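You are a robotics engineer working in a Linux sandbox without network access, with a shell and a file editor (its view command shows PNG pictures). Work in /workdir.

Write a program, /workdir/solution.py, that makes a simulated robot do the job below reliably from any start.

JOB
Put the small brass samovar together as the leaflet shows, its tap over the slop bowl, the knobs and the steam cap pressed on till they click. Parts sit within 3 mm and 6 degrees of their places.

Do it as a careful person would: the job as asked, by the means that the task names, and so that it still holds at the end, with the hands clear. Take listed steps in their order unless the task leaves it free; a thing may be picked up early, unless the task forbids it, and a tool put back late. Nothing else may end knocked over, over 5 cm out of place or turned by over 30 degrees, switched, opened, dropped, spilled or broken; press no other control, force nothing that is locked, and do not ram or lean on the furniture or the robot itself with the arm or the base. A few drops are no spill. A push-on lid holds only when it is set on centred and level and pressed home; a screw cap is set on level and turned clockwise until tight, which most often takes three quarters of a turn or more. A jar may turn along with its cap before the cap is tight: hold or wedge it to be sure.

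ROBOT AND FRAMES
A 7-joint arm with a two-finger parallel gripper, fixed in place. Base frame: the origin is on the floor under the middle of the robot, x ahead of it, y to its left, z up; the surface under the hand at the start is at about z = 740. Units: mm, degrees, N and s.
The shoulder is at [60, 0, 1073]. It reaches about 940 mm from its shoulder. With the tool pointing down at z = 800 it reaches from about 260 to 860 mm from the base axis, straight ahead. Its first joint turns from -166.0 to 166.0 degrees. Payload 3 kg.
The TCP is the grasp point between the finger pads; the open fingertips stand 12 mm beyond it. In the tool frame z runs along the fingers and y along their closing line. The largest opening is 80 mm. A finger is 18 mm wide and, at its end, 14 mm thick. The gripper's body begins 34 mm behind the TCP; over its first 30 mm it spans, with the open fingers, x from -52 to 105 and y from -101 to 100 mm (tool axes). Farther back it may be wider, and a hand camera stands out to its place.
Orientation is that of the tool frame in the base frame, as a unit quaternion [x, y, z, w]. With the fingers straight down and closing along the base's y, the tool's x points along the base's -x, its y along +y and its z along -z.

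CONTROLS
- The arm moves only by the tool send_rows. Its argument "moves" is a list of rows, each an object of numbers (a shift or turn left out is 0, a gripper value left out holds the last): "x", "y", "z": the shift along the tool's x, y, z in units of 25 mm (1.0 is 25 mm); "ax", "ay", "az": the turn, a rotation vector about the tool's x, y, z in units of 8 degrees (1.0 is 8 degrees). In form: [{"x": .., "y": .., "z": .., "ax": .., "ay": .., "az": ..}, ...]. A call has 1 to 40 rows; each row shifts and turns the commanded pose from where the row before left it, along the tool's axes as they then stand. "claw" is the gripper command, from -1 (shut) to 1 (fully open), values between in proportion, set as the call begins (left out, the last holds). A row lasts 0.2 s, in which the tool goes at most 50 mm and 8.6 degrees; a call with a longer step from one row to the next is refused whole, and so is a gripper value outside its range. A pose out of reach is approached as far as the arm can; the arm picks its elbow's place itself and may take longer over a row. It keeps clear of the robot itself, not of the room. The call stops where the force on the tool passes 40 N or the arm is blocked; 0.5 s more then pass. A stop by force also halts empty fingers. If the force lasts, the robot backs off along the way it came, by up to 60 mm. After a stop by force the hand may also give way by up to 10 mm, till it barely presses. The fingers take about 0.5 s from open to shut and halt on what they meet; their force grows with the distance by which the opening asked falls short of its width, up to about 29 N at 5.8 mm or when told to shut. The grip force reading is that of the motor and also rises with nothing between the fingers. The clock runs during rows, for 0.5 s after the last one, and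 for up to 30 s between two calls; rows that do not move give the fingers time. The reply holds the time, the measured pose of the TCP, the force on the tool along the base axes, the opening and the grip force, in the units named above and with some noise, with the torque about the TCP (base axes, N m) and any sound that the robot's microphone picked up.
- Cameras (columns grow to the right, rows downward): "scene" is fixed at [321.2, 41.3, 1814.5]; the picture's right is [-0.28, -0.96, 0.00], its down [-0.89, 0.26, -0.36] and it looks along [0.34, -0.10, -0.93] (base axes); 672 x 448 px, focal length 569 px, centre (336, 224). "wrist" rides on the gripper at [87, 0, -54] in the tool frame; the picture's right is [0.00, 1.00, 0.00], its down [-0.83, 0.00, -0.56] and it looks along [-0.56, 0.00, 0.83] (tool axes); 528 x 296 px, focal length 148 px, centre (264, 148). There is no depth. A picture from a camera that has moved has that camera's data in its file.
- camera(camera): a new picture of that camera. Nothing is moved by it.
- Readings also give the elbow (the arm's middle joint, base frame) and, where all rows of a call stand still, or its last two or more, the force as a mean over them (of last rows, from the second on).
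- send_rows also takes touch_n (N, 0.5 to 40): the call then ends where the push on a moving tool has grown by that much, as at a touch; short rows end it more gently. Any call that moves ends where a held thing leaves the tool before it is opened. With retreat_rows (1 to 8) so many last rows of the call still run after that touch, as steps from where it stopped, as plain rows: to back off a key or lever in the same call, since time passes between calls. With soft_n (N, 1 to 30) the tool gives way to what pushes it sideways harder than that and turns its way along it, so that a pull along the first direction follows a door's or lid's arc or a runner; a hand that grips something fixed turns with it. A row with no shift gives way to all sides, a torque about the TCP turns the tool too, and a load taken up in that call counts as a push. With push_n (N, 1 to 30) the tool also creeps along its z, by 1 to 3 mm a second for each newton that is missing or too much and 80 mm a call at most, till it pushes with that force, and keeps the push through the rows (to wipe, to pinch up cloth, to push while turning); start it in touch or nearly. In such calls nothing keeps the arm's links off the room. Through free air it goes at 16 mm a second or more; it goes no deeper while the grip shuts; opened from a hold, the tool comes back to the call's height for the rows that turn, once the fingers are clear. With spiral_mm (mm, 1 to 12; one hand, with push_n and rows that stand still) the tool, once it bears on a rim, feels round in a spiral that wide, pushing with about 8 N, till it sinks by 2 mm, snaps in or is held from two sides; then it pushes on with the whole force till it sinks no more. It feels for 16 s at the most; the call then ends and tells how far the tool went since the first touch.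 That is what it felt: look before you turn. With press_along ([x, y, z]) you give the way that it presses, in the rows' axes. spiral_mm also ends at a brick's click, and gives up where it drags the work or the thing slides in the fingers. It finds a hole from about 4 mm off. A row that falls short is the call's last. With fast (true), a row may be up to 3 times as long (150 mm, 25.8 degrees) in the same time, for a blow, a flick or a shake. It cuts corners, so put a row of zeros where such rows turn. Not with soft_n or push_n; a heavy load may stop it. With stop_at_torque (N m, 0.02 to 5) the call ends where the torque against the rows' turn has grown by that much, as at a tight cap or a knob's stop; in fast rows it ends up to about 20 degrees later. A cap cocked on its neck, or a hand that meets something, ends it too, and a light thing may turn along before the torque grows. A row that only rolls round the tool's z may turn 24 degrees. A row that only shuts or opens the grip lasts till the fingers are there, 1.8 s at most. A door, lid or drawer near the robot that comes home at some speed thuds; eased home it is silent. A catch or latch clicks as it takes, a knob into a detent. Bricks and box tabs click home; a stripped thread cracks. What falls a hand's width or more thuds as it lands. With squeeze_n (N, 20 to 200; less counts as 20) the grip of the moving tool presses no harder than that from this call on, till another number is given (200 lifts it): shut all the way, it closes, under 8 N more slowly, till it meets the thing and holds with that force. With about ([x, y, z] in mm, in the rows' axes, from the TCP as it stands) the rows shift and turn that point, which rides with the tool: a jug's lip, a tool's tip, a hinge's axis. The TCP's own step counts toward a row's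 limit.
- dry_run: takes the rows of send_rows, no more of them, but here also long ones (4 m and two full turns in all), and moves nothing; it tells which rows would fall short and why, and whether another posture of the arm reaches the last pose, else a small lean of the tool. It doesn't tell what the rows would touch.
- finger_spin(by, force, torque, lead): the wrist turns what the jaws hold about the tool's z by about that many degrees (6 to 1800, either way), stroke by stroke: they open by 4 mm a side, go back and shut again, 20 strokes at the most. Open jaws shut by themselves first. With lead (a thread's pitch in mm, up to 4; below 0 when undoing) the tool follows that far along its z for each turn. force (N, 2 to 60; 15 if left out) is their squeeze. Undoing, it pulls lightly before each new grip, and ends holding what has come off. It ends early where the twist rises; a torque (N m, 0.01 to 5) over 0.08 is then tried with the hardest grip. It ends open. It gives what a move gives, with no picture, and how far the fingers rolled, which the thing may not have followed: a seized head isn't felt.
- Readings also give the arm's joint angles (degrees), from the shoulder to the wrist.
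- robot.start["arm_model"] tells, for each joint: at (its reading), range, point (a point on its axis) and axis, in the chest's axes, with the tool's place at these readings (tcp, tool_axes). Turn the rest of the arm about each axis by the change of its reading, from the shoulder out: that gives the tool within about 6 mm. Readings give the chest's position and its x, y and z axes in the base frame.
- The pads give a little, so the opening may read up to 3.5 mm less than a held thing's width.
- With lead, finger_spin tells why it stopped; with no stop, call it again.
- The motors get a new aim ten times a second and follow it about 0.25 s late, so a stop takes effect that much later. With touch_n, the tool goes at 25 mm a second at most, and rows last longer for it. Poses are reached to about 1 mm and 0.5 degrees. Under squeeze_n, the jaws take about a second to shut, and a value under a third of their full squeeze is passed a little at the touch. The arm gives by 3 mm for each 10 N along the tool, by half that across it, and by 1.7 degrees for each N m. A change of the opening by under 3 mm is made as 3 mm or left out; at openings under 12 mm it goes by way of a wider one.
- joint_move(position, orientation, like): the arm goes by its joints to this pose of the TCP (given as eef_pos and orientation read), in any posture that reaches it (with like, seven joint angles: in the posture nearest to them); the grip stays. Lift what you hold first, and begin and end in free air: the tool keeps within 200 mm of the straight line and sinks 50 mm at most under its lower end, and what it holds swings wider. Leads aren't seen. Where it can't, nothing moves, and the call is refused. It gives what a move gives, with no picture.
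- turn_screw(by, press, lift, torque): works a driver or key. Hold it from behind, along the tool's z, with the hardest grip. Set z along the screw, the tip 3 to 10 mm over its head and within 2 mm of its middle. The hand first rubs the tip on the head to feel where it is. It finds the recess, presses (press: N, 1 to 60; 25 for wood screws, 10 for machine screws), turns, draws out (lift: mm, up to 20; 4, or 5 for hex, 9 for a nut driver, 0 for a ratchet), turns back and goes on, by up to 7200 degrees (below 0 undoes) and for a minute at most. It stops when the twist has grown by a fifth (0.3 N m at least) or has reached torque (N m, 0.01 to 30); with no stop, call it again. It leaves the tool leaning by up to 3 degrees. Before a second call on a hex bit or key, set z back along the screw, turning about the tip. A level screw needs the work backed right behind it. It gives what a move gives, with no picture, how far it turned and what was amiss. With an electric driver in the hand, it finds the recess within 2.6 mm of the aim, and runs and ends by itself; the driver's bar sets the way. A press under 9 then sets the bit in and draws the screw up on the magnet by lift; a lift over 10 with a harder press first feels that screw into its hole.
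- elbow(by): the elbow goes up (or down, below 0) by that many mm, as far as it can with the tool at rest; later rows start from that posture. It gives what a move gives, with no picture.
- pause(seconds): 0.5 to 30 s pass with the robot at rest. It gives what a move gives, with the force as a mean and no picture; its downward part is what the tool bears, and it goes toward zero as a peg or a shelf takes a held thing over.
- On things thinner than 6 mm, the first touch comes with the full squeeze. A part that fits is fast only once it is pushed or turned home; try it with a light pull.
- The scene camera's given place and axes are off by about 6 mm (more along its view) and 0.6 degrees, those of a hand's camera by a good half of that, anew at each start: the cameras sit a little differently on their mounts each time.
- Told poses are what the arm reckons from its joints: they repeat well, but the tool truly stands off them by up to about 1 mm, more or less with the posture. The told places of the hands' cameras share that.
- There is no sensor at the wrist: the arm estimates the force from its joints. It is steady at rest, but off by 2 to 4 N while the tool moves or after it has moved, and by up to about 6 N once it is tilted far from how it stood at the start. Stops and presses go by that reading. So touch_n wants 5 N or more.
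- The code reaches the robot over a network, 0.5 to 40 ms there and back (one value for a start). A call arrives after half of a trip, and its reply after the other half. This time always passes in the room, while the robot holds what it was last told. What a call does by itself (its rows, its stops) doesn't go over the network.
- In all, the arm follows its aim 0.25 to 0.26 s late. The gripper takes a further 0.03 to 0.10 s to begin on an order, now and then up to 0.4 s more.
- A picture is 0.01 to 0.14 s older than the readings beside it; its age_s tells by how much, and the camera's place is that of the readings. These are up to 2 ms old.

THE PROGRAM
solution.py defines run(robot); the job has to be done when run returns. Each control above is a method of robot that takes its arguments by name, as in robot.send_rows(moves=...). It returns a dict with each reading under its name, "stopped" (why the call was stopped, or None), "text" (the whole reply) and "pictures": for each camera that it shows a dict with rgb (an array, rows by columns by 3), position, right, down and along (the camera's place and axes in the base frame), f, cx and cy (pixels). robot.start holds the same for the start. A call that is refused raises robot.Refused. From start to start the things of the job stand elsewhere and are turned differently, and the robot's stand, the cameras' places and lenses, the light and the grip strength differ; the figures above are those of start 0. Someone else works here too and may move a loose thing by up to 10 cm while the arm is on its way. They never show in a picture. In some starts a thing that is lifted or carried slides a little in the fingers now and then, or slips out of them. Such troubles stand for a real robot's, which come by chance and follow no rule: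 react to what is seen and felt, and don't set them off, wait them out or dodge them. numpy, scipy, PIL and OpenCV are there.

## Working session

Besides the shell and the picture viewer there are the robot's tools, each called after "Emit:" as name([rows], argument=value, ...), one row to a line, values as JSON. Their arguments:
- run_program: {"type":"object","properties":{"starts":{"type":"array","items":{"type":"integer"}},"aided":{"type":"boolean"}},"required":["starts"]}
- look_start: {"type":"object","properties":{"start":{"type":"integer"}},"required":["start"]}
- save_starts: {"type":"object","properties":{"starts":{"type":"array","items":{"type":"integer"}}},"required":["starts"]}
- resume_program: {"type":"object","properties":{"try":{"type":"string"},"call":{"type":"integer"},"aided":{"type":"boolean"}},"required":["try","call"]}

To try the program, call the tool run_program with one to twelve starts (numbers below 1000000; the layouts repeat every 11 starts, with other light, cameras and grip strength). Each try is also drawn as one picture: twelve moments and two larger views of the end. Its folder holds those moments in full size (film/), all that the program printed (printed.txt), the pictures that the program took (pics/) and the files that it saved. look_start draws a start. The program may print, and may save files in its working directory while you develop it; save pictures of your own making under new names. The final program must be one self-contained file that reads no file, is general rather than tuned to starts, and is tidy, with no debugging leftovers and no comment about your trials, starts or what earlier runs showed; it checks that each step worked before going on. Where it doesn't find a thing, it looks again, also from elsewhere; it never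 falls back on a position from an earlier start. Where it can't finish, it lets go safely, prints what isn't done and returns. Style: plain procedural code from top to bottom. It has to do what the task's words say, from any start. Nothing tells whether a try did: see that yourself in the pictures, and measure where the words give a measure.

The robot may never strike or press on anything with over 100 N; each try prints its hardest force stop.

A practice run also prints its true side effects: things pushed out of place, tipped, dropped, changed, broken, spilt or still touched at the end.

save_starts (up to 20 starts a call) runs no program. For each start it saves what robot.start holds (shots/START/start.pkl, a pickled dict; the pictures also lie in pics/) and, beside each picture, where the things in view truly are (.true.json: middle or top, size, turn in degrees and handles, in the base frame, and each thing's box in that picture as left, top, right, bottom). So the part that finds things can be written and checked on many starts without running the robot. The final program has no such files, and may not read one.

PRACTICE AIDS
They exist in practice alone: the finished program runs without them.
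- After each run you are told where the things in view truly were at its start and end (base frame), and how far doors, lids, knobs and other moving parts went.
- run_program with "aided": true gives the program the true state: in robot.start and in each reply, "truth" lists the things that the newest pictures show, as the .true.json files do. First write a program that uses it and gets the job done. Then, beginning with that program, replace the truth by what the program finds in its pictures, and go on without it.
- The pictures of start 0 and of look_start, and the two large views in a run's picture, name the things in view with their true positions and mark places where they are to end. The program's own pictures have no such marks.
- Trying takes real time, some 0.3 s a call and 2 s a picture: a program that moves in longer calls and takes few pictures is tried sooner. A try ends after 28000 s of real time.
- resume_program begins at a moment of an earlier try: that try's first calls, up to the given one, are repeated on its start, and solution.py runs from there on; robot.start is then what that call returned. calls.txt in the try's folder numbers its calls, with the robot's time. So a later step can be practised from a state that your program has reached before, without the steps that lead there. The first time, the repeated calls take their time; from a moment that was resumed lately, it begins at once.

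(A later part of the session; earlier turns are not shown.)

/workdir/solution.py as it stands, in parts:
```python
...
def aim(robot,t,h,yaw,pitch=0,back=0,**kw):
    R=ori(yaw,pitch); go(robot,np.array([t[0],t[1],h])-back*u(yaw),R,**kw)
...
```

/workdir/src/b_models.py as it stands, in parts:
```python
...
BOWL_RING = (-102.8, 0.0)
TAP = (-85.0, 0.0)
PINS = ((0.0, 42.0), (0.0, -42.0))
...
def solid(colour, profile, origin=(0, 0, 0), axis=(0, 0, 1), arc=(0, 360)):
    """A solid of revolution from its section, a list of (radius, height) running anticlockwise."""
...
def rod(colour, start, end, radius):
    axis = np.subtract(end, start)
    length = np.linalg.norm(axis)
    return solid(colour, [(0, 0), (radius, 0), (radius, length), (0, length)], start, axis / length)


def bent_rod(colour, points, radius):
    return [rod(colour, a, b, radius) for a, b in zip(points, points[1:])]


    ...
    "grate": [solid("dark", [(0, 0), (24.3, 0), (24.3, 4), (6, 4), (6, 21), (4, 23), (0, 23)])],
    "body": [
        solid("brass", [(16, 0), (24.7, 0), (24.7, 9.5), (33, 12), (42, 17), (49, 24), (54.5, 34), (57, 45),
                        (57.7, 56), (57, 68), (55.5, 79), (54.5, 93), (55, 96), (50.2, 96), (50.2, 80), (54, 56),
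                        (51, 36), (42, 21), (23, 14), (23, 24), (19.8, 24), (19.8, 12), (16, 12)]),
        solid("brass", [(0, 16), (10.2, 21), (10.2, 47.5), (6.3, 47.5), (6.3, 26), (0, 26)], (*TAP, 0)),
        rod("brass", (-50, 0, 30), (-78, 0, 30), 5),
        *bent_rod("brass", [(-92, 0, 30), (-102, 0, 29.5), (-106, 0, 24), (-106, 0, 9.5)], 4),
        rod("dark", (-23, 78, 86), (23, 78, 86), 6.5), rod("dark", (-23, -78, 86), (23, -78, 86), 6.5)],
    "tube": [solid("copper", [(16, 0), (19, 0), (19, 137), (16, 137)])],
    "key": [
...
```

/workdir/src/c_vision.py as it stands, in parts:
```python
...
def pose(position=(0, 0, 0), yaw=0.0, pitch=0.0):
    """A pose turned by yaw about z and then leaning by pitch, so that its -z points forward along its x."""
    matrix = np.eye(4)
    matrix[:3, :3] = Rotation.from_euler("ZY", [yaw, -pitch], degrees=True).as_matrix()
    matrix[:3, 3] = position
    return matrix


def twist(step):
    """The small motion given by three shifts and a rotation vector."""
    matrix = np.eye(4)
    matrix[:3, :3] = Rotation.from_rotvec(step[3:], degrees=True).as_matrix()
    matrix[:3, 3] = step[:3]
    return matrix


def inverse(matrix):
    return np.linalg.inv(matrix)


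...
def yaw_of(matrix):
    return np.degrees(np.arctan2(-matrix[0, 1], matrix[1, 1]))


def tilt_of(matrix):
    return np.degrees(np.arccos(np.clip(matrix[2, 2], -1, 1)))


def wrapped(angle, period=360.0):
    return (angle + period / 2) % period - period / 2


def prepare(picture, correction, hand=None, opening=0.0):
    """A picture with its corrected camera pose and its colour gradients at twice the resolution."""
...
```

View /workdir/pics/a.png

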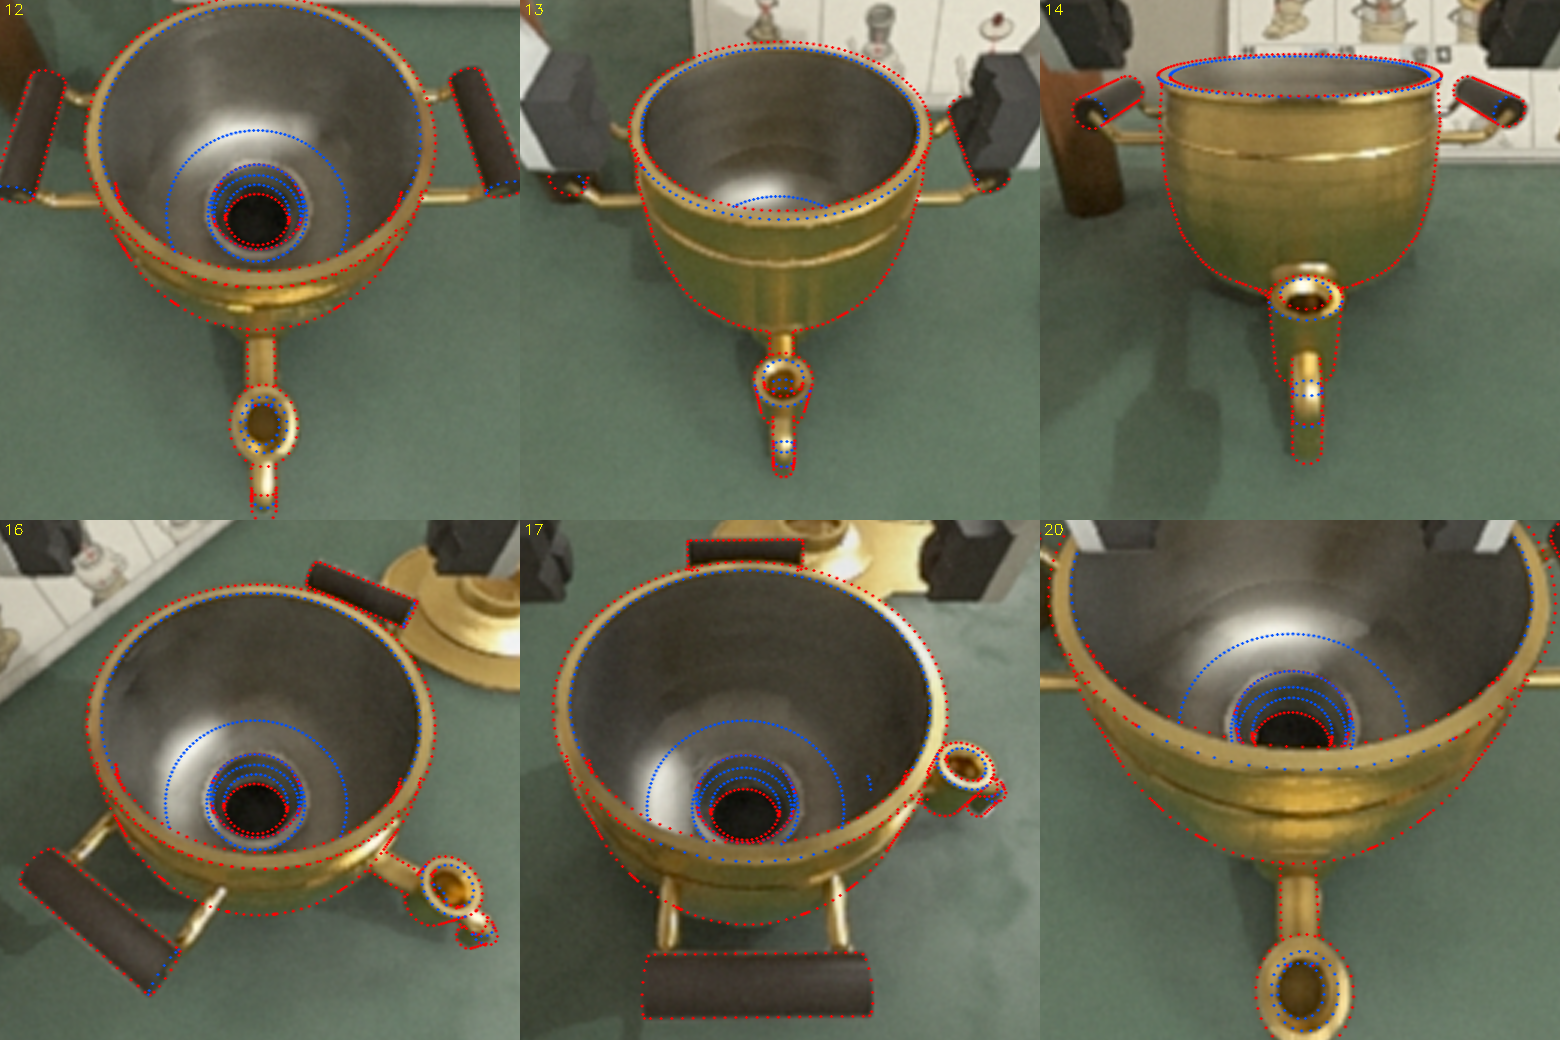

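```bash
cd /workdir && python3 - <<'E'
s=open('src/b_models.py').read()
a=s.index('    "body": ['); b=s.index('    "tube"')
s=s[:a]+'''    "body": [
        solid("brass", [(16, 0), (24.7, 0), (24.7, 9.5), (33, 12), (42, 17), (49.4, 23.8), (54.3, 34), (56.4, 45),
                        (57.2, 56), (57, 68), (56.6, 79), (54.2, 92), (54.9, 96), (50.4, 96), (50.4, 80), (53.5, 56),
                        (52, 40), (48, 29), (41, 21), (32, 16), (23, 14), (22, 23), (20, 23), (20, 12), (15.5, 12)]),
        solid("brass", [(0, 16), (9, 21), (10.3, 47.2), (6.8, 47.2), (6, 26), (0, 26)], (*TAP, 0)),
        rod("brass", (-50, 0, 30), (-78, 0, 30), 5),
        *bent_rod("brass", [(-92, 0, 30), (-101, 0, 29.5), (-104.5, 0, 24), (-104.5, 0, 9.5)], 4),
        rod("dark", (-23, 77.3, 84.8), (23, 77.3, 84.8), 5.8), rod("dark", (-23, -77.3, 84.8), (23, -77.3, 84.8), 5.8)],
'''+s[b:]
s=s.replace('TAP = (-85.0, 0.0)','TAP = (-83.7, 0.0)')
open('src/b_models.py','w').write(s)
E
cat > src/e_motion.py <<'E'

# ---------------------------------------------------------------- moving the hand
# The hand's frame is the tool's, turned so that z is up and the camera is behind when the fingers point down.

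TOOL = np.diag([-1.0, 1.0, -1.0, 1.0])
SHOULDER = np.array([60.0, 0.0, 1073.0])
arm = {}


def bearing_of(position):
    return np.degrees(np.arctan2(position[1] - SHOULDER[1], position[0] - SHOULDER[0]))


def note(reply, aim=None):
    """Keep a reply's readings, and the commanded pose that the next rows start from."""
    hand = np.eye(4)
    hand[:3, :3] = Rotation.from_quat(reply["orientation"]).as_matrix()
    hand[:3, 3] = reply["eef_pos"]
    arm.update(reply=reply, hand=hand @ TOOL, opening=reply["grip_width"])
    arrived = aim is not None and not reply["stopped"] and np.linalg.norm(aim[:3, 3] - hand[:3, 3]) < 12
    arm["aim"] = aim if arrived else arm["hand"]
    return arrived


def coordinates(hand):
    """A hand pose as position, lean (a rotation vector) and yaw, with the yaw counted the way the wrist turns."""
    lean = Rotation.align_vectors([hand[:3, 2]], [(0, 0, 1)])[0]
    middle = bearing_of(hand[:3, 3]) + 45
    yaw = yaw_of(lean.inv().as_matrix() @ hand[:3, :3])
    return np.array([*hand[:3, 3], *lean.as_rotvec(degrees=True), middle + wrapped(yaw - middle)])


def rows_along(waypoints, step):
    """Rows that take the commanded pose through the waypoints, by at most step mm each."""
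    rows, last = [], arm["aim"]
    for waypoint in waypoints:
        start, change = coordinates(last), coordinates(waypoint) - coordinates(last)
        turn = np.linalg.norm(change[3:6]) + abs(change[6])
        count = int(max(np.linalg.norm(change[:3]) / step, turn / 8)) + 1
        for share in np.arange(1, count + 1) / count:
            here = start + share * change
            following = twist(here[:6]) @ pose(yaw=here[6])
            delta = TOOL @ inverse(last) @ following @ TOOL
            numbers = [*delta[:3, 3] / 25, *Rotation.from_matrix(delta[:3, :3]).as_rotvec(degrees=True) / 8]
            rows.append(dict(zip(("x", "y", "z", "ax", "ay", "az"), map(float, numbers))))
            last = following
        if waypoint is not waypoints[-1]:
            rows.append({"x": 0.0})
    return rows


def move(robot, *waypoints, step=45.0, **options):
    """Go through the waypoints in straight lines. Tells whether the hand got to the last one."""
    rows = rows_along(waypoints, step)
    for first in range(0, len(rows), 40):
        reply = robot.send_rows(moves=rows[first:first + 40], **options)
        if reply["stopped"]:
            break
    return note(reply, waypoints[-1])


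def claw(width):
    return float(np.clip(width / 40 - 1, -1, 1))


def set_fingers(robot, width, **options):
    note(robot.send_rows(moves=[{"x": 0.0}] * 3, claw=claw(width), **options), arm["aim"])


def raised(matrix, height):
    return pose((0, 0, height)) @ matrix


def look(robot):
    picture = robot.camera(camera="wrist")["pictures"]["wrist"]
    return prepare(picture, arm["mount"], arm["hand"], arm["opening"])
E
cat > devtail.py <<'E'

# ---------------------------------------------------------------- development logging
import pickle, time
np.set_printoptions(precision=2, suppress=True, linewidth=170)
LOG = []; TAG = ['']; TRUTH = {}
class Logged:
    def __init__(s, robot): s.r = robot; s.n = 0; s.Refused = robot.Refused; s.start = robot.start; s.keep(robot.start)
    def keep(s, r):
        t = r.get('truth')
        if t:
            t = t['things'] if isinstance(t, dict) else t
            for n in {x['name'] for x in t}: TRUTH[n] = [x for x in t if x['name'] == n]
    def __getattr__(s, name):
        f = getattr(s.r, name)
        def call(**kw):
            r = f(**kw); s.n += 1; s.keep(r)
            if name == 'camera':
                p = dict(r['pictures'][kw['camera']]); p['rgb'] = cv2.imencode('.png', np.asarray(p['rgb'], np.uint8))[1]
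                p.update(cam=kw['camera'], hand=arm['hand'], aim=arm['aim'], opening=arm['opening'], tag=TAG[0], call=s.n, truth=r.get('truth'), mount=arm.get('mount'))
                LOG.append(p)
            elif name != 'dry_run' and (VERBOSE or r['stopped']):
                extra = [l for l in r['text'].split('\n') if not l.startswith(('time', 'eef_pos', 'orientation', 'force', 'wrist_torque', 'grip_width', 'finger_force', 'joint angles', 'elbow', 'chest')) and l.strip()]
                print(f"   [{s.n}] {name[:5]}", {k: v for k, v in kw.items() if k not in ('moves', 'position', 'orientation', 'like')}, 't', r['time'], r['eef_pos'], 'F', r['force'], 'M', r['wrist_torque'], 'w', r['grip_width'], r['finger_force'], 'q', [round(x) for x in r['joint angles']], '|', r['stopped'], extra)
            return r
        return call
VERBOSE = True
_run = run
def run(robot):
    t = time.process_time()
    try: _run(Logged(robot))
    finally:
        pickle.dump(LOG, open('log.pkl', 'wb')); print('pictures', len(LOG), 'cpu', round(time.process_time() - t))
E
cat > x1.py <<'E'

NAMES={'stand':'samovar stand','slop bowl':'slop bowl','ash cup':'ash cup','collar':'draught collar','grate':'fire grate','body':'samovar body','tube':'fire tube','key':'tap key','ring':'rim ring','lid':'brass lid','crown':'samovar crown','teapot':'flowered teapot','sieve':'leaf sieve','china lid':'china lid','knob':'lid knob'}
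def true_pose(n,i=0):
    t=TRUTH[NAMES[n]][i]; T=pose((*t['centre'][:2],t['foot_top_z'][0]),t['yaw']+90)
    return T@pose(({'stand':36.5,'body':26}.get(n,0),0,0))
def show(n): print('  truth',[{k:v for k,v in t.items() if k in('centre','yaw','tilt','foot_top_z')} for t in TRUTH[NAMES[n]]])
def shot(robot,tag):
    TAG[0]=tag; return look(robot)
def P(T): return f'{T[:3,3]} yaw {yaw_of(T):.1f} tilt {tilt_of(T):.1f}'
def put(robot,n,where,seat,height,open_,shut,yaw_pick,yaw_place=None,pitch=0,clear=900,over=30,press=None,release=None,views=((0,0,70),)):
    print('=====',n,P(where))
    grip=pose(where[:3,3]+(0,0,height),yaw_pick,pitch)
    up=lambda T,z: raised(T,z-T[2,3])
    move(robot,up(arm['aim'],max(clear,arm['aim'][2,3])),up(grip,max(clear,grip[2,3]+60)),raised(grip,60),claw=claw(open_)); shot(robot,n+' far')
    if n in NAMES and n!='knob':
        w2=true_pose(n)
        if np.linalg.norm(w2[:2,3]-where[:2,3])>5:
            print('MOVED',P(w2)); yaw_pick+=yaw_of(w2)-yaw_of(where); where=w2; grip=pose(where[:3,3]+(0,0,height),yaw_pick,pitch); move(robot,raised(grip,60))
    move(robot,raised(grip,25)); shot(robot,n+' pre')
    move(robot,grip,step=5,touch_n=10); set_fingers(robot,shut); shot(robot,n+' grip')
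    hold=inverse(arm['hand'])@where
    move(robot,raised(grip,30),step=10); shot(robot,n+' lifted')
    if yaw_place is not None: seat=pose(seat[:3,3],yaw_place-yaw_pick+yaw_of(where))
    goal=seat@inverse(inverse(grip)@where)
    z=max(clear,goal[2,3]+over)
    move(robot,up(grip,z),up(goal,z),raised(goal,over),step=35); shot(robot,n+' over')
    move(robot,raised(goal,-4),step=3,touch_n=8); print('  reached seat z',arm['hand'][2,3]-height,'expected',seat[2,3]); shot(robot,n+' down')
    if arm['hand'][2,3]-goal[2,3]>2.5 or press:
        r=robot.send_rows(moves=[{'x':0}]*5,push_n=press or 8,spiral_mm=4,press_along=list(map(float,(TOOL@inverse(arm['hand']))[:3,:3]@(0,0,-1)))); note(r)
        print('  after spiral seat z',arm['hand'][2,3]-height); shot(robot,n+' spiral')
    set_fingers(robot,release or open_); shot(robot,n+' open')
    move(robot,raised(arm['aim'],50),step=15); shot(robot,n+' done')
    if n in NAMES: show(n)
def run(robot):
    note(robot.start); arm['mount']=np.eye(4)
    S=pose((749.2,12.5,740),0)
    at=lambda x,y,z: S@pose((x,y,z))
    move(robot,pose((500,0,950)))
    put(robot,'ash cup',true_pose('ash cup'),at(0,0,17.5),17,55,0,20,0,clear=850)
    put(robot,'slop bowl',true_pose('slop bowl'),at(*BOWL_RING,4.5),22,76,0,0,0,clear=850,release=70)
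    put(robot,'collar',true_pose('collar'),at(0,0,16.3),38,78,0,20,0,clear=850,release=72,over=35)
    put(robot,'grate',true_pose('grate'),at(0,0,45),19,30,0,30,0,clear=850,release=18)
    b=pose((779.2,225.4,740),5.2)
    put(robot,'body',b,at(0,0,51),91,60,80,5.2,clear=930)
    k=true_pose('key')
    put(robot,'key',k,at(*TAP,51+27.2),43,45,0,yaw_of(k),clear=930,release=38)
    put(robot,'tube',true_pose('tube'),at(0,0,63),128,60,0,25,0,pitch=25,clear=1045,over=100,release=50)
    TAG[0]='end'; robot.camera(camera='scene')
    for n in NAMES: print(n); show(n)
E
cat > mk.sh <<'E'
#!/bin/bash
# usage: mk.sh [extra files]  -> solution.py with dev logging
cd /workdir; cat src/[a-z]_*.py "$@" devtail.py > solution.py; python3 -c "import ast;ast.parse(open('solution.py').read())"
E
chmod +x mk.sh; ./mk.sh x1.py
```

```text
(no output)
```

Emit:
run_program(starts=[4], aided=true)

```text
start 4: the program ran to its end; ended at 152 s after 124 calls; force stops 1, the hardest at 117 N; side effects: none; picture: runs/008_start4/film.png
truly, at the start (base frame, mm): samovar stand middle [713.0, 12.0, 753.0], turned -90.0 degrees; slop bowl middle [534.0, 45.0, 753.0], turned -121.0 degrees; ash cup middle [550.0, 252.0, 751.0], turned -117.0 degrees; draught collar middle [465.0, 249.0, 762.0], turned -129.0 degrees; fire grate middle [574.0, 439.0, 751.0], turned -67.0 degrees; samovar body middle [753.0, 223.0, 788.0], turned -85.0 degrees; fire tube middle [844.0, 363.0, 808.0], turned -93.0 degrees; tap key middle [534.0, -88.0, 772.0], turned -118.0 degrees; rim ring middle [840.0, -166.0, 748.0], turned -87.0 degrees; brass lid middle [834.0, -345.0, 753.0], turned -88.0 degrees; samovar crown middle [630.0, -126.0, 760.0], turned -60.0 degrees; flowered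 teapot middle [705.0, -258.0, 768.0], turned -87.0 degrees; leaf sieve middle [674.0, -432.0, 760.0], turned -105.0 degrees; china lid middle [532.0, -388.0, 754.0], turned -84.0 degrees; lid knob middle [628.0, -224.0, 751.0], turned -82.0 degrees; lid knob middle [484.0, -168.0, 751.0], turned -109.0 degrees
truly, at the end (base frame, mm): samovar stand middle [499.0, 45.0, 780.0], turned -91.0 degrees; ash cup middle [507.0, 177.0, 751.0], turned -112.0 degrees; draught collar middle [757.0, 14.0, 762.0], turned -143.0 degrees; fire grate middle [758.0, 14.0, 786.0], turned -84.0 degrees; samovar body middle [839.0, -6.0, 825.0], turned -86.0 degrees; fire tube middle [887.0, 24.0, 763.0], turned -62.0 degrees; tap key middle [626.0, 0.0, 748.0], turned -60.0 degrees; rim ring middle [840.0, -166.0, 748.0], turned -87.0 degrees; brass lid middle [834.0, -345.0, 753.0], turned -88.0 degrees; samovar crown middle [630.0, -126.0, 760.0], turned -60.0 degrees; flowered teapot middle [705.0, -258.0, 768.0], turned -87.0 degrees; leaf sieve middle [674.0, -432.0, 760.0], turned -105.0 degrees; china lid middle [532.0, -388.0, 754.0], turned -84.0 degrees; lid knob middle [628.0, -224.0, 751.0], turned -82.0 degrees; lid knob middle [484.0, -168.0, 751.0], turned -109.0 degrees; steam cap middle [589.0, -319.0, 749.0], turned -64.0 degrees
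ardest at 117 N', 'stopped in row 5: it sank and bears again, or is held from two sides; the commanded pose is now the measured one']
  after spiral seat z 884.4
   [120] send_ {'claw': 0.25} t 150.6 [749.9, 8.4, 1012.0] F [0.8, 0.2, -2.0] M [0.01, -0.1, -0.08] w 49.8 0.1 q [2, 18, -1, 112, 0, 24, 0] | None ['mean force: [1.07, 0.38, -1.78]', "joints allow a turn about the tool's z of: [150.0, -240.0]", 'heard: thud', 'stops so far: 1, the hardest at 117 N']
   [122] send_ {} t 152.0 [749.5, 8.1, 1062.2] F [0.4, 1.3, -2.3] M [-0.12, -0.18, -0.17] w 49.8 0.1 q [2, 14, -1, 110, 0, 31, 0] | None ["joints allow a turn about the tool's z of: [150.0, -220.0]", 'stops so far: 1, the hardest at 117 N']
  truth [{'centre': [887.0, 24.0, 763.0], 'yaw': -62.0, 'tilt': 94, 'foot_top_z': [732.0, 795.0]}]
stand
  truth [{'centre': [499.0, 45.0, 780.0], 'yaw': -91.0, 'tilt': 0, 'foot_top_z': [767.0, 793.0]}]
slop bowl
  truth [{'centre': [536.0, 46.0, 753.0], 'yaw': -122.0, 'tilt': 0, 'foot_top_z': [740.0, 767.0]}]
ash cup
  truth [{'centre': [507.0, 177.0, 751.0], 'yaw': -112.0, 'tilt': 0, 'foot_top_z': [740.0, 762.0]}]
collar
  truth [{'centre': [757.0, 14.0, 762.0], 'yaw': -143.0, 'tilt': 0, 'foot_top_z': [740.0, 784.0]}]
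grate
  truth [{'centre': [758.0, 14.0, 786.0], 'yaw': -84.0, 'tilt': 25, 'foot_top_z': [765.0, 807.0]}]
body
  truth [{'centre': [839.0, -6.0, 825.0], 'yaw': -86.0, 'tilt': 98, 'foot_top_z': [711.0, 938.0]}]
tube
  truth [{'centre': [887.0, 24.0, 763.0], 'yaw': -62.0, 'tilt': 94, 'foot_top_z': [732.0, 795.0]}]
key
  truth [{'centre': [626.0, 0.0, 748.0], 'yaw': -60.0, 'tilt': 102, 'foot_top_z': [733.0, 763.0]}]
ring
  truth [{'centre': [840.0, -166.0, 748.0], 'yaw': -87.0, 'tilt': 0, 'foot_top_z': [740.0, 757.0]}]
lid
  truth [{'centre': [834.0, -345.0, 753.0], 'yaw': -88.0, 'tilt': 0, 'foot_top_z': [740.0, 766.0]}]
crown
  truth [{'centre': [630.0, -126.0, 760.0], 'yaw': -60.0, 'tilt': 0, 'foot_top_z': [740.0, 780.0]}]
teapot
  truth [{'centre': [705.0, -258.0, 768.0], 'yaw': -87.0, 'tilt': 0, 'foot_top_z': [740.0, 796.0]}]
sieve
  truth [{'centre': [674.0, -432.0, 760.0], 'yaw': -105.0, 'tilt': 0, 'foot_top_z': [740.0, 780.0]}]
china lid
  truth [{'centre': [532.0, -388.0, 754.0], 'yaw': -84.0, 'tilt': 0, 'foot_top_z': [740.0, 768.0]}]
knob
  truth [{'centre': [628.0, -224.0, 751.0], 'yaw': -82.0, 'tilt': 0, 'foot_top_z': [740.0, 762.0]}, {'centre': [484.0, -168.0, 751.0], 'yaw': -109.0, 'tilt': 0, 'foot_top_z': [740.0, 762.0]}]
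pictures 58 cpu 4
```

View /workdir/runs/008_start4/film.png

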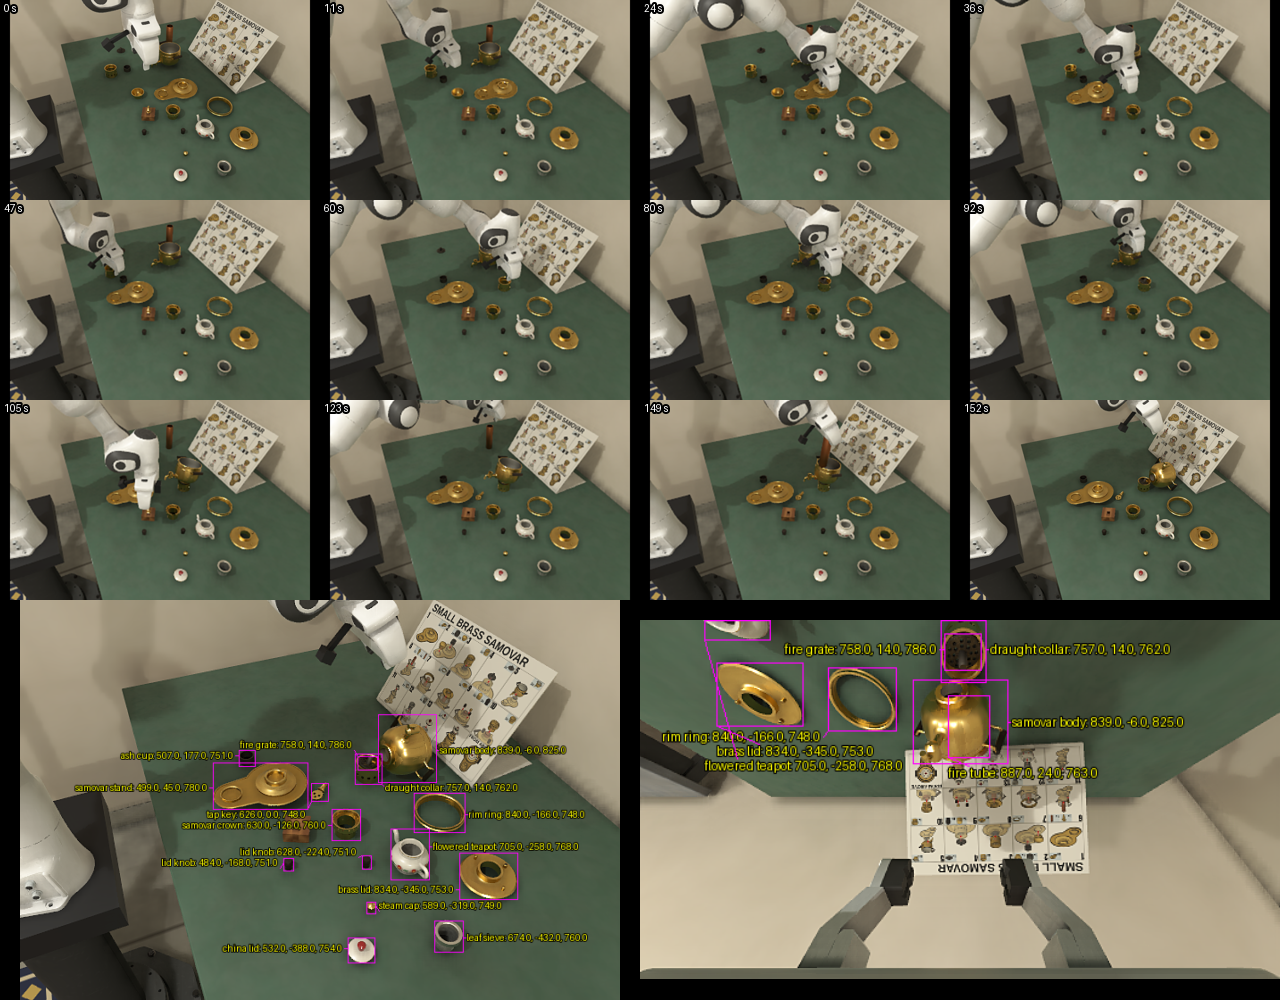

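```bash
cd /workdir; sed -e "s/\"joints allow[^\"]*\",\? \?//" runs/008_start4/printed.txt | cut -c1-330 | head -90
```

```text
   [1] send_ {} t 1.7 [499.8, 0.2, 949.5] F [0.6, 1.3, -4.5] M [-0.14, 0.04, -0.01] w 80.1 0.0 q [6, -7, -6, 147, -1, 40, 1] | None []
===== ash cup [550. 252. 740.] yaw -27.0 tilt 0.0
   [2] send_ {'claw': 0.375} t 4.6 [549.6, 252.2, 817.4] F [-0.2, 1.3, -1.8] M [-0.11, 0.0, 0.05] w 54.9 0.0 q [21, 25, 6, 127, -5, 28, 11] | None []
MOVED [546. 244. 740.] yaw -27.0 tilt 0.0
   [4] send_ {} t 5.5 [545.6, 244.3, 817.0] F [0.2, 0.4, -2.7] M [-0.08, 0.11, -0.02] w 54.9 0.2 q [20, 24, 6, 128, -5, 27, 10] | None []
   [5] send_ {} t 6.2 [546.1, 244.6, 782.1] F [0.2, 0.5, -2.7] M [-0.05, -0.11, -0.07] w 54.9 0.0 q [21, 30, 5, 127, -6, 24, 11] | None []
   [7] send_ {'touch_n': 10} t 8.0 [546.2, 244.4, 756.5] F [-0.6, 1.4, -0.7] M [-0.2, -0.03, 0.01] w 54.9 0.1 q [21, 33, 5, 126, -7, 21, 12] | None []
   [8] send_ {'claw': -1.0} t 9.5 [546.2, 244.4, 756.8] F [-0.2, 1.1, -1.3] M [-0.17, 0.06, -0.01] w 0.0 22.3 q [21, 33, 5, 126, -7, 21, 12] | None ['mean force: [-0.18, 1.09, -1.32]', ]
   [10] send_ {} t 10.9 [545.4, 244.2, 786.4] F [0.7, 1.7, -3.7] M [-0.18, 0.07, -0.07] w 0.0 22.2 q [21, 29, 5, 127, -6, 24, 11] | None []
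   [12] send_ {} t 14.6 [749.2, 12.3, 803.7] F [-0.2, 0.2, -2.2] M [-0.07, 0.0, 0.05] w 0.0 21.9 q [2, 45, -1, 93, 1, 42, 0] | None []
   [14] send_ {'touch_n': 8} t 17.6 [749.1, 12.6, 770.7] F [0.1, 1.4, -2.7] M [-0.14, 0.01, 0.05] w 0.0 21.7 q [2, 49, -1, 91, 1, 40, 0] | None []
  reached seat z 753.7 expected 757.5
   [16] send_ {'claw': 0.375} t 23.6 [749.1, 12.2, 770.4] F [0.1, 1.4, -3.0] M [-0.12, 0.03, 0.09] w 5.7 0.1 q [2, 49, -1, 91, 1, 40, 0] | None ['mean force: [0.05, 1.35, -3.0]', ]
   [18] send_ {} t 25.7 [749.4, 13.0, 816.3] F [1.4, 2.0, -15.8] M [-0.16, -0.08, 0.07] w 5.7 0.1 q [2, 43, -1, 94, 1, 43, 0] | None []
  truth [{'centre': [507.0, 177.0, 751.0], 'yaw': -112.0, 'tilt': 0, 'foot_top_z': [740.0, 762.0]}]
===== slop bowl [534.  45. 740.] yaw -31.0 tilt 0.0
   [20] send_ {'claw': 0.8999999999999999} t 29.2 [534.1, 45.1, 818.3] F [0.7, 1.7, -14.9] M [-0.09, -0.12, 0.03] w 5.7 0.1 q [6, 17, -1, 142, 0, 21, 6] | None []
   [22] send_ {} t 30.3 [534.7, 44.5, 795.6] F [-1.6, 1.4, -0.7] M [-0.25, 0.41, -0.09] w 5.7 0.1 q [6, 20, 0, 141, 1, 18, 5] | stopped in row 1: the force on the tool passed its limit at 117 N (the readings are from after the stop); the commanded pose is now the measured one ['stops so far: 1, the hardest at 117 N', 'stopped in
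   [24] send_ {'touch_n': 10} t 31.4 [535.4, 44.9, 795.4] F [2.5, 0.5, -2.5] M [-0.05, 0.22, -0.04] w 5.7 0.1 q [6, 20, -1, 141, 0, 18, 5] | stopped in row 2: the force on the tool changed by as much as was asked; the commanded pose now lies on the row's line, as far along as the tool got ['stops so far: 1, the hardest at 117 N'
   [25] send_ {'claw': -1.0} t 32.5 [534.8, 45.3, 795.7] F [0.0, 2.2, -1.9] M [-0.19, -0.05, -0.02] w 0.0 18.8 q [6, 20, 0, 141, 0, 18, 5] | None ['mean force: [0.33, 1.99, -1.94]', 'stops so far: 1, the hardest at 117 N']
   [27] send_ {} t 33.3 [534.9, 45.2, 795.6] F [1.2, 3.1, 3.1] M [-0.28, -0.02, 0.0] w 0.0 19.3 q [6, 20, 0, 141, 1, 19, 5] | None ['stops so far: 1, the hardest at 117 N']
   [29] send_ {} t 35.9 [645.5, 12.7, 795.4] F [0.9, 0.8, -2.8] M [-0.07, 0.13, 0.14] w 0.0 19.2 q [2, 32, -1, 118, 2, 30, 0] | None ['stops so far: 1, the hardest at 117 N']
   [31] send_ {'touch_n': 8} t 38.9 [645.6, 13.1, 762.7] F [3.1, 1.8, -2.8] M [-0.26, 0.3, -0.01] w 0.0 18.9 q [2, 37, -1, 117, 2, 26, 0] | None ['stops so far: 1, the hardest at 117 N']
  reached seat z 740.7 expected 744.5
   [33] send_ {'claw': 0.75} t 40.5 [645.6, 13.1, 762.5] F [3.3, 1.7, -2.7] M [-0.24, 0.34, -0.03] w 69.9 0.0 q [2, 37, -1, 117, 2, 26, 0] | None ['mean force: [3.16, 1.77, -2.73]', 'stops so far: 1, the hardest at 117 N']
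   [35] send_ {} t 42.0 [646.0, 12.7, 812.2] F [-0.1, 0.9, -3.6] M [-0.13, -0.02, -0.05] w 69.9 0.1 q [2, 30, -1, 119, 1, 31, 0] | None ['stops so far: 1, the hardest at 117 N']
  truth [{'centre': [536.0, 46.0, 753.0], 'yaw': -122.0, 'tilt': 0, 'foot_top_z': [740.0, 767.0]}]
===== collar [465. 249. 740.] yaw -39.0 tilt 0.0
   [37] send_ {'claw': 0.95} t 44.8 [464.5, 248.9, 839.6] F [1.6, 2.4, -3.2] M [-0.37, 0.14, 0.05] w 78.0 0.0 q [21, 14, 10, 142, -4, 25, 14] | None ['stops so far: 1, the hardest at 117 N']
   [39] send_ {} t 45.6 [464.3, 248.9, 803.9] F [-0.3, 1.9, -2.3] M [-0.25, -0.06, -0.02] w 78.0 0.0 q [22, 19, 8, 141, -7, 20, 16] | None ['stops so far: 1, the hardest at 117 N']
   [41] send_ {'touch_n': 10} t 47.4 [464.3, 249.1, 779.3] F [0.6, 1.7, -0.9] M [-0.14, 0.13, -0.05] w 78.0 0.0 q [23, 23, 7, 140, -8, 17, 17] | None ['stops so far: 1, the hardest at 117 N']
   [42] send_ {'claw': -1.0} t 48.7 [464.2, 249.1, 779.4] F [0.7, 1.7, -0.5] M [-0.13, 0.15, -0.03] w 58.8 29.7 q [23, 23, 7, 140, -8, 17, 17] | None ['mean force: [0.62, 1.47, -0.84]', 'stops so far: 1, the hardest at 117 N']
   [44] send_ {} t 50.2 [463.8, 249.2, 809.4] F [1.7, 0.8, -3.9] M [-0.09, 0.18, -0.09] w 58.8 30.0 q [22, 18, 9, 142, -6, 20, 16] | None ['stops so far: 1, the hardest at 117 N']
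   [46] send_ {} t 54.0 [749.0, 11.6, 829.9] F [0.7, 1.2, -3.6] M [-0.01, 0.04, -0.07] w 58.8 29.8 q [1, 42, 0, 94, 1, 44, 0] | None ['stops so far: 1, the hardest at 117 N']
   [48] send_ {'touch_n': 8} t 57.4 [748.6, 12.2, 789.7] F [1.3, 0.6, -3.5] M [-0.02, 0.15, 0.08] w 58.8 29.8 q [1, 46, 0, 92, 1, 41, 0] | None ['stops so far: 1, the hardest at 117 N']
  reached seat z 751.7 expected 756.3
   [50] send_ {'claw': 0.8} t 58.8 [748.5, 12.2, 789.8] F [0.0, 0.9, -2.1] M [-0.06, 0.03, 0.08] w 71.7 0.0 q [1, 46, 0, 92, 1, 41, 1] | None ['mean force: [0.26, 0.81, -2.4]', 'stops so far: 1, the hardest at 117 N']
   [52] send_ {} t 60.2 [748.1, 12.4, 839.4] F [1.4, 0.9, -3.0] M [-0.17, 0.12, -0.11] w 71.7 0.0 q [1, 41, 0, 94, 1, 45, 1] | None ['stops so far: 1, the hardest at 117 N']
  truth [{'centre': [760.0, 16.0, 762.0], 'yaw': -143.0, 'tilt': 0, 'foot_top_z': [740.0, 784.0]}]
===== grate [574. 439. 740.] yaw 23.0 tilt 0.0
   [54] send_ {'claw': -0.25} t 63.9 [572.8, 439.3, 821.4] F [0.3, 1.8, -2.0] M [-0.2, -0.01, 0.02] w 30.0 0.0 q [32, 41, 10, 97, -9, 42, 16] | None ['stops so far: 1, the hardest at 117 N']
   [56] send_ {} t 64.8 [573.9, 438.6, 786.3] F [1.4, 1.1, -2.6] M [-0.07, 0.17, 0.1] w 30.0 0.1 q [32, 45, 9, 96, -10, 39, 16] | None ['stops so far: 1, the hardest at 117 N']
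   [58] send_ {'touch_n': 10} t 66.7 [573.1, 439.5, 760.6] F [0.7, 0.7, -2.3] M [0.05, 0.02, 0.08] w 30.0 0.0 q [32, 48, 9, 95, -10, 37, 17] | None ['stops so far: 1, the hardest at 117 N']
   [59] send_ {'claw': -1.0} t 68.0 [573.0, 439.5, 760.6] F [0.5, 0.8, -2.3] M [0.05, 0.02, 0.08] w 11.4 30.2 q [32, 48, 9, 95, -10, 37, 17] | None ['mean force: [0.5, 0.76, -2.21]', 'stops so far: 1, the hardest at 117 N']
   [61] send_ {} t 69.4 [573.4, 438.7, 791.0] F [1.8, 1.1, -4.3] M [-0.15, 0.1, 0.01] w 11.4 30.4 q [32, 45, 9, 96, -10, 40, 16] | None ['stops so far: 1, the hardest at 117 N']
   [63] send_ {} t 74.0 [748.5, 12.1, 833.0] F [1.0, 2.1, -3.5] M [-0.19, -0.05, 0.01] w 11.4 30.0 q [1, 42, 0, 94, 1, 45, 0] | None ['stops so far: 1, the hardest at 117 N']
   [65] send_ {'touch_n': 8} t 77.2 [749.4, 12.4, 804.5] F [0.1, 0.2, -1.7] M [-0.05, 0.02, -0.1] w 11.4 30.1 q [1, 45, 0, 93, 1, 43, 0] | stopped in row 12: the force on the tool changed by as much as was asked; the commanded pose now lies on the row's line, as far along as the tool got ['stops so far: 1, the hardest at 117 N',
  reached seat z 785.5 expected 785.0
   [67] send_ {'claw': -0.55} t 78.6 [748.8, 12.6, 804.2] F [1.9, -0.2, -2.1] M [0.07, 0.13, -0.12] w 18.3 0.0 q [1, 45, 0, 93, 1, 42, 0] | None ['mean force: [1.44, 0.0, -2.03]', 'stops so far: 1, the hardest at 117 N']
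   [69] send_ {} t 80.1 [748.6, 12.5, 854.0] F [1.0, 1.5, -2.5] M [-0.13, 0.17, -0.12] w 18.3 0.0 q [1, 40, 0, 94, 1, 47, 0] | None ['stops so far: 1, the hardest at 117 N']
  truth [{'centre': [761.0, 16.0, 785.0], 'yaw': -87.0, 'tilt': 33, 'foot_top_z': [760.0, 810.0]}]
===== body [779.2 225.4 740. ] yaw 5.2 tilt 0.0
   [71] send_ {'claw': 0.5} t 82.8 [778.4, 225.3, 891.2] F [0.8, 1.3, -3.0] M [-0.14, 0.08, -0.12] w 59.7 0.1 q [15, 48, 3, 72, -3, 60, 14] | None ['stops so far: 1, the hardest at 117 N']
   [73] send_ {} t 83.8 [778.9, 225.4, 856.5] F [-0.1, -0.3, -2.1] M [0.03, 0.06, 0.07] w 59.7 0.0 q [15, 52, 3, 72, -3, 56, 14] | None ['stops so far: 1, the hardest at 117 N']
   [75] send_ {'touch_n': 10} t 85.6 [778.9, 225.4, 830.6] F [-0.7, 1.4, -1.7] M [-0.18, -0.14, 0.02] w 59.7 0.1 q [15, 54, 3, 72, -3, 54, 14] | None ['stops so far: 1, the hardest at 117 N']
   [76] send_ {'claw': 1.0} t 91.6 [778.9, 225.4, 830.7] F [-0.9, 1.6, -2.4] M [-0.26, -0.27, 0.06] w 73.8 0.0 q [16, 54, 3, 72, -3, 54, 14] | None ['mean force: [-1.09, 1.68, -2.0]', 'stops so far: 1, the hardest at 117 N']
   [78] send_ {} t 93.0 [778.6, 225.2, 859.1] F [1.1, 0.8, -6.5] M [0.0, 0.12, -0.11] w 73.8 0.0 q [15, 51, 3, 72, -3, 57, 14] | None ['stops so far: 1, the hardest at 117 N']
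   [80] send_ {} t 96.0 [748.6, 12.1, 910.7] F [0.4, 2.6, -7.2] M [-0.36, -0.03, 0.07] w 73.8 0.1 q [1, 34, 0, 94, 0, 52, 1] | None ['stops so far: 1, the hardest at 117 N']
   [82] send_ {'touch_n': 8} t 99.0 [750.0, 13.0, 882.8] F [2.2, 1.3, 3.1] M [0.05, -0.2, 0.01] w 73.5 0.1 q [1, 37, 0, 94, 0, 48, 1] | None ['stops so far: 1, the hardest at 117 N']
  reached seat z 791.8 expected 791.0
   [84] send_ {'claw': 0.5} t 100.4 [748.6, 12.6, 877.9] F [0.5, 0.1, -3.2] M [0.07, -0.01, 0.11] w 60.0 0.0 q [1, 37, 0, 94, 1, 49, 1] | None ['mean force: [1.05, 0.36, -1.91]', 'stops so far: 1, the hardest at 117 N']
   [86] send_ {} t 101.8 [748.2, 12.4, 927.8] F [2.1, 2.5, -2.8] M [-0.25, 0.17, -0.15] w 60.3 0.0 q [1, 33, 0, 93, 0, 54, 1] | None ['stops so far: 1, the hardest at 117 N']
  truth [{'centre': [745.0, 20.0, 835.0], 'yaw': -91.0, 'tilt': 17, 'foot_top_z': [758.0, 912.0]}]
===== key [534. -88. 746.] yaw -28.0 tilt 0.0
   [88] send_ {'claw': 0.125} t 104.6 [532.8, -87.7, 848.5] F [0.0, 1.6, -1.8] M [-0.19, 0.07, -0.03] w 45.3 0.2 q [-3, 13, -7, 141, 4, 26, 15] | None ['stops so far: 1, the hardest at 117 N']
   [90] send_ {} t 105.5 [533.7, -87.7, 813.4] F [1.1, 2.0, -2.6] M [-0.14, 0.18, -0.03] w 45.3 0.1 q [-4, 18, -6, 140, 6, 22, 14] | None ['stops so far: 1, the hardest at 117 N']
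   [92] send_ {'touch_n': 10} t 107.3 [533.0, -87.6, 788.5] F [1.8, -0.3, -2.5] M [-0.03, 0.16, 0.06] w 45.3 0.2 q [-4, 22, -5, 140, 7, 18, 13] | None ['stops so far: 1, the hardest at 117 N']
   [93] send_ {'claw': -1.0} t 108.6 [533.0, -87.6, 788.5] F [1.6, 0.0, -2.6] M [-0.05, 0.13, 0.04] w 26.7 29.7 q [-4, 22, -5, 140, 7, 18, 13] | None ['mean force: [1.63, -0.05, -2.51]', 'stops so far: 1, the hardest at 117 N']
   [95] send_ {} t 110.0 [533.0, -87.5, 818.5] F [0.0, 1.2, -2.4] M [-0.16, -0.07, -0.14] w 26.7 30.5 q [-3, 17, -6, 141, 5, 22, 14] | None ['stops so far: 1, the hardest at 117 N']
   [97] send_ {} t 113.2 [665.2, 12.4, 891.8] F [-0.5, 0.3, -2.2] M [-0.14, 0.0, 0.05] w 26.7 30.0 q [2, 23, -1, 115, 1, 42, 1] | None ['stops so far: 1, the hardest at 117 N']
   [99] send_ {'touch_n': 8} t 116.3 [664.9, 12.5, 857.1] F [0.8, 0.5, -1.6] M [-0.03, 0.18, 0.05] w 26.7 30.4 q [2, 27, -1, 115, 1, 38, 1] | None ['stops so far: 1, the hardest at 117 N']
  reached seat z 814.1 expected 818.2
   [101] send_ {'claw': -0.050000000000000044} t 117.5 [664.9, 12.5, 857.1] F [1.0, 0.7, -1.3] M [-0.01, 0.18, 0.04] w 37.8 0.1 q [2, 27, -1, 115, 1, 38, 1] | None ['mean force: [0.93, 0.73, -1.33]', 'stops so far: 1, the hardest at 117 N']
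   [103] send_ {} t 118.9 [664.6, 12.3, 907.3] F [1.2, 0.7, -4.2] M [0.04, 0.02, -0.11] w 37.8 0.1 q [2, 22, -1, 115, 0, 44, 1] | None ['stops so far: 1, the hardest at 117 N']
  truth [{'centre': [626.0, 0.0, 748.0], 'yaw': -60.0, 'tilt': 102, 'foot_top_z': [733.0, 763.0]}]
===== tube [844. 363. 740.] yaw -3.0 tilt 0.0
   [105] send_ {'claw': 0.5} t 123.1 [843.6, 362.9, 930.5] F [0.0, -0.3, -1.2] M [0.04, -0.15, -0.16] w 59.7 0.0 q [21, 59, 6, 56, -7, 40, 3] | None ['stops so far: 1, the hardest at 117 N']
   [107] send_ {} t 124.1 [844.0, 362.1, 894.2] F [1.1, 0.2, -3.2] M [-0.03, -0.08, -0.01] w 59.7 0.0 q [21, 62, 6, 56, -7, 37, 3] | None ['stops so far: 1, the hardest at 117 N']
   [109] send_ {'touch_n': 10} t 125.9 [843.3, 362.7, 869.2] F [0.3, 0.5, -1.4] M [0.05, -0.11, -0.16] w 59.7 0.0 q [22, 64, 6, 55, -7, 36, 3] | None ['stops so far: 1, the hardest at 117 N']
   [110] send_ {'claw': -1.0} t 127.2 [843.1, 362.7, 868.8] F [0.0, 0.9, -1.6] M [0.03, -0.14, -0.16] w 37.8 30.2 q [22, 64, 6, 55, -7, 36, 3] | None ['mean force: [0.12, 0.77, -1.53]', 'stops so far: 1, the hardest at 117 N']
   [112] send_ {} t 128.7 [843.6, 362.0, 898.6] F [1.4, -0.8, -4.5] M [0.15, -0.08, -0.17] w 37.8 30.1 q [21, 62, 6, 56, -7, 38, 3] | None ['stops so far: 1, the hardest at 117 N']
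   [114] send_ {} t 133.1 [748.1, 11.7, 1031.3] F [-0.1, 0.8, -2.9] M [-0.13, -0.13, -0.11] w 37.8 30.1 q [2, 16, -1, 112, 0, 27, 1] | None ['stops so far: 1, the hardest at 117 N']
   [116] send_ {'touch_n': 8} t 135.3 [747.6, 11.3, 1017.3] F [1.4, 0.8, -2.3] M [-0.1, -0.06, -0.27] w 37.8 29.5 q [2, 17, -1, 112, 0, 25, 1] | stopped in row 8: the force on the tool changed by as much as was asked; the commanded pose now lies on the row's line, as far along as the tool got ['stops so far: 1, the hardest at 11
  reached seat z 889.3 expected 803.0
   [118] send_ {'push_n': 8, 'spiral_mm': 4, 'press_along': [0.4219560622558125, 0.0, 0.9066162813040416]} t 149.1 [750.1, 8.5, 1012.4] F [1.5, 0.7, -1.2] M [-0.01, -0.13, -0.08] w 37.8 29.6 q [2, 18, -1, 112, 0, 25, 0] | stopped in row 5: it sank and bears again, or is held from two sides; the commanded pose is now the measured
  after spiral seat z 884.4
   [120] send_ {'claw': 0.25} t 150.6 [749.9, 8.4, 1012.0] F [0.8, 0.2, -2.0] M [0.01, -0.1, -0.08] w 49.8 0.1 q [2, 18, -1, 112, 0, 24, 0] | None ['mean force: [1.07, 0.38, -1.78]', 'heard: thud', 'stops so far: 1, the hardest at 117 N']
   [122] send_ {} t 152.0 [749.5, 8.1, 1062.2] F [0.4, 1.3, -2.3] M [-0.12, -0.18, -0.17] w 49.8 0.1 q [2, 14, -1, 110, 0, 31, 0] | None ['stops so far: 1, the hardest at 117 N']
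  truth [{'centre': [887.0, 24.0, 763.0], 'yaw': -62.0, 'tilt': 94, 'foot_top_z': [732.0, 795.0]}]
stand
```

```bash
cd /workdir && python3 - <<'E'
s=open('x1.py').read()
a=s.index("    if n in NAMES and n!='knob':"); b=s.index("    hold=inverse")
s=s[:a]+'''    for k in range(5):
        move(robot,raised(grip,25),step=20); shot(robot,n+' pre')
        if n not in NAMES or n=='knob': break
        w2=true_pose(n)
        if np.linalg.norm(w2[:2,3]-where[:2,3])<2.5: break
        note(robot.pause(seconds=2),arm['aim']); move(robot,raised(grip,90)); shot(robot,n+' again'); w2=true_pose(n)
        print('MOVED',P(w2)); where=w2; grip=pose(where[:3,3]+(0,0,height),yaw_pick if yaw_place is not None else yaw_of(w2),pitch); yaw_pick=yaw_of(grip); move(robot,raised(grip,90))
    move(robot,grip,step=5,touch_n=10); set_fingers(robot,shut); shot(robot,n+' grip')
    assert 3<arm['opening']<79
'''+s[b:]
s=s.replace("    move(robot,raised(goal,-4)","    assert 3<arm['opening']<79\n    move(robot,raised(goal,-4)")
s=s.replace("    if n in NAMES: show(n)\ndef","    if n in NAMES:\n        show(n); assert TRUTH[NAMES[n]][0]['tilt']<4\ndef")
s=s.replace("    for n in NAMES: print(n); show(n)\n","")
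open('x1.py','w').write(s)
s=open('devtail.py').read()
s=s.replace("'elbow', 'chest')","'elbow', 'chest', 'joints allow', 'stops so far', 'stopped in', 'mean force')").replace("'|', r['stopped'], extra","'|', (r['stopped'] or '')[:90], extra or ''")
open('devtail.py','w').write(s)
E
./mk.sh x1.py
```

```text
(no output)
```

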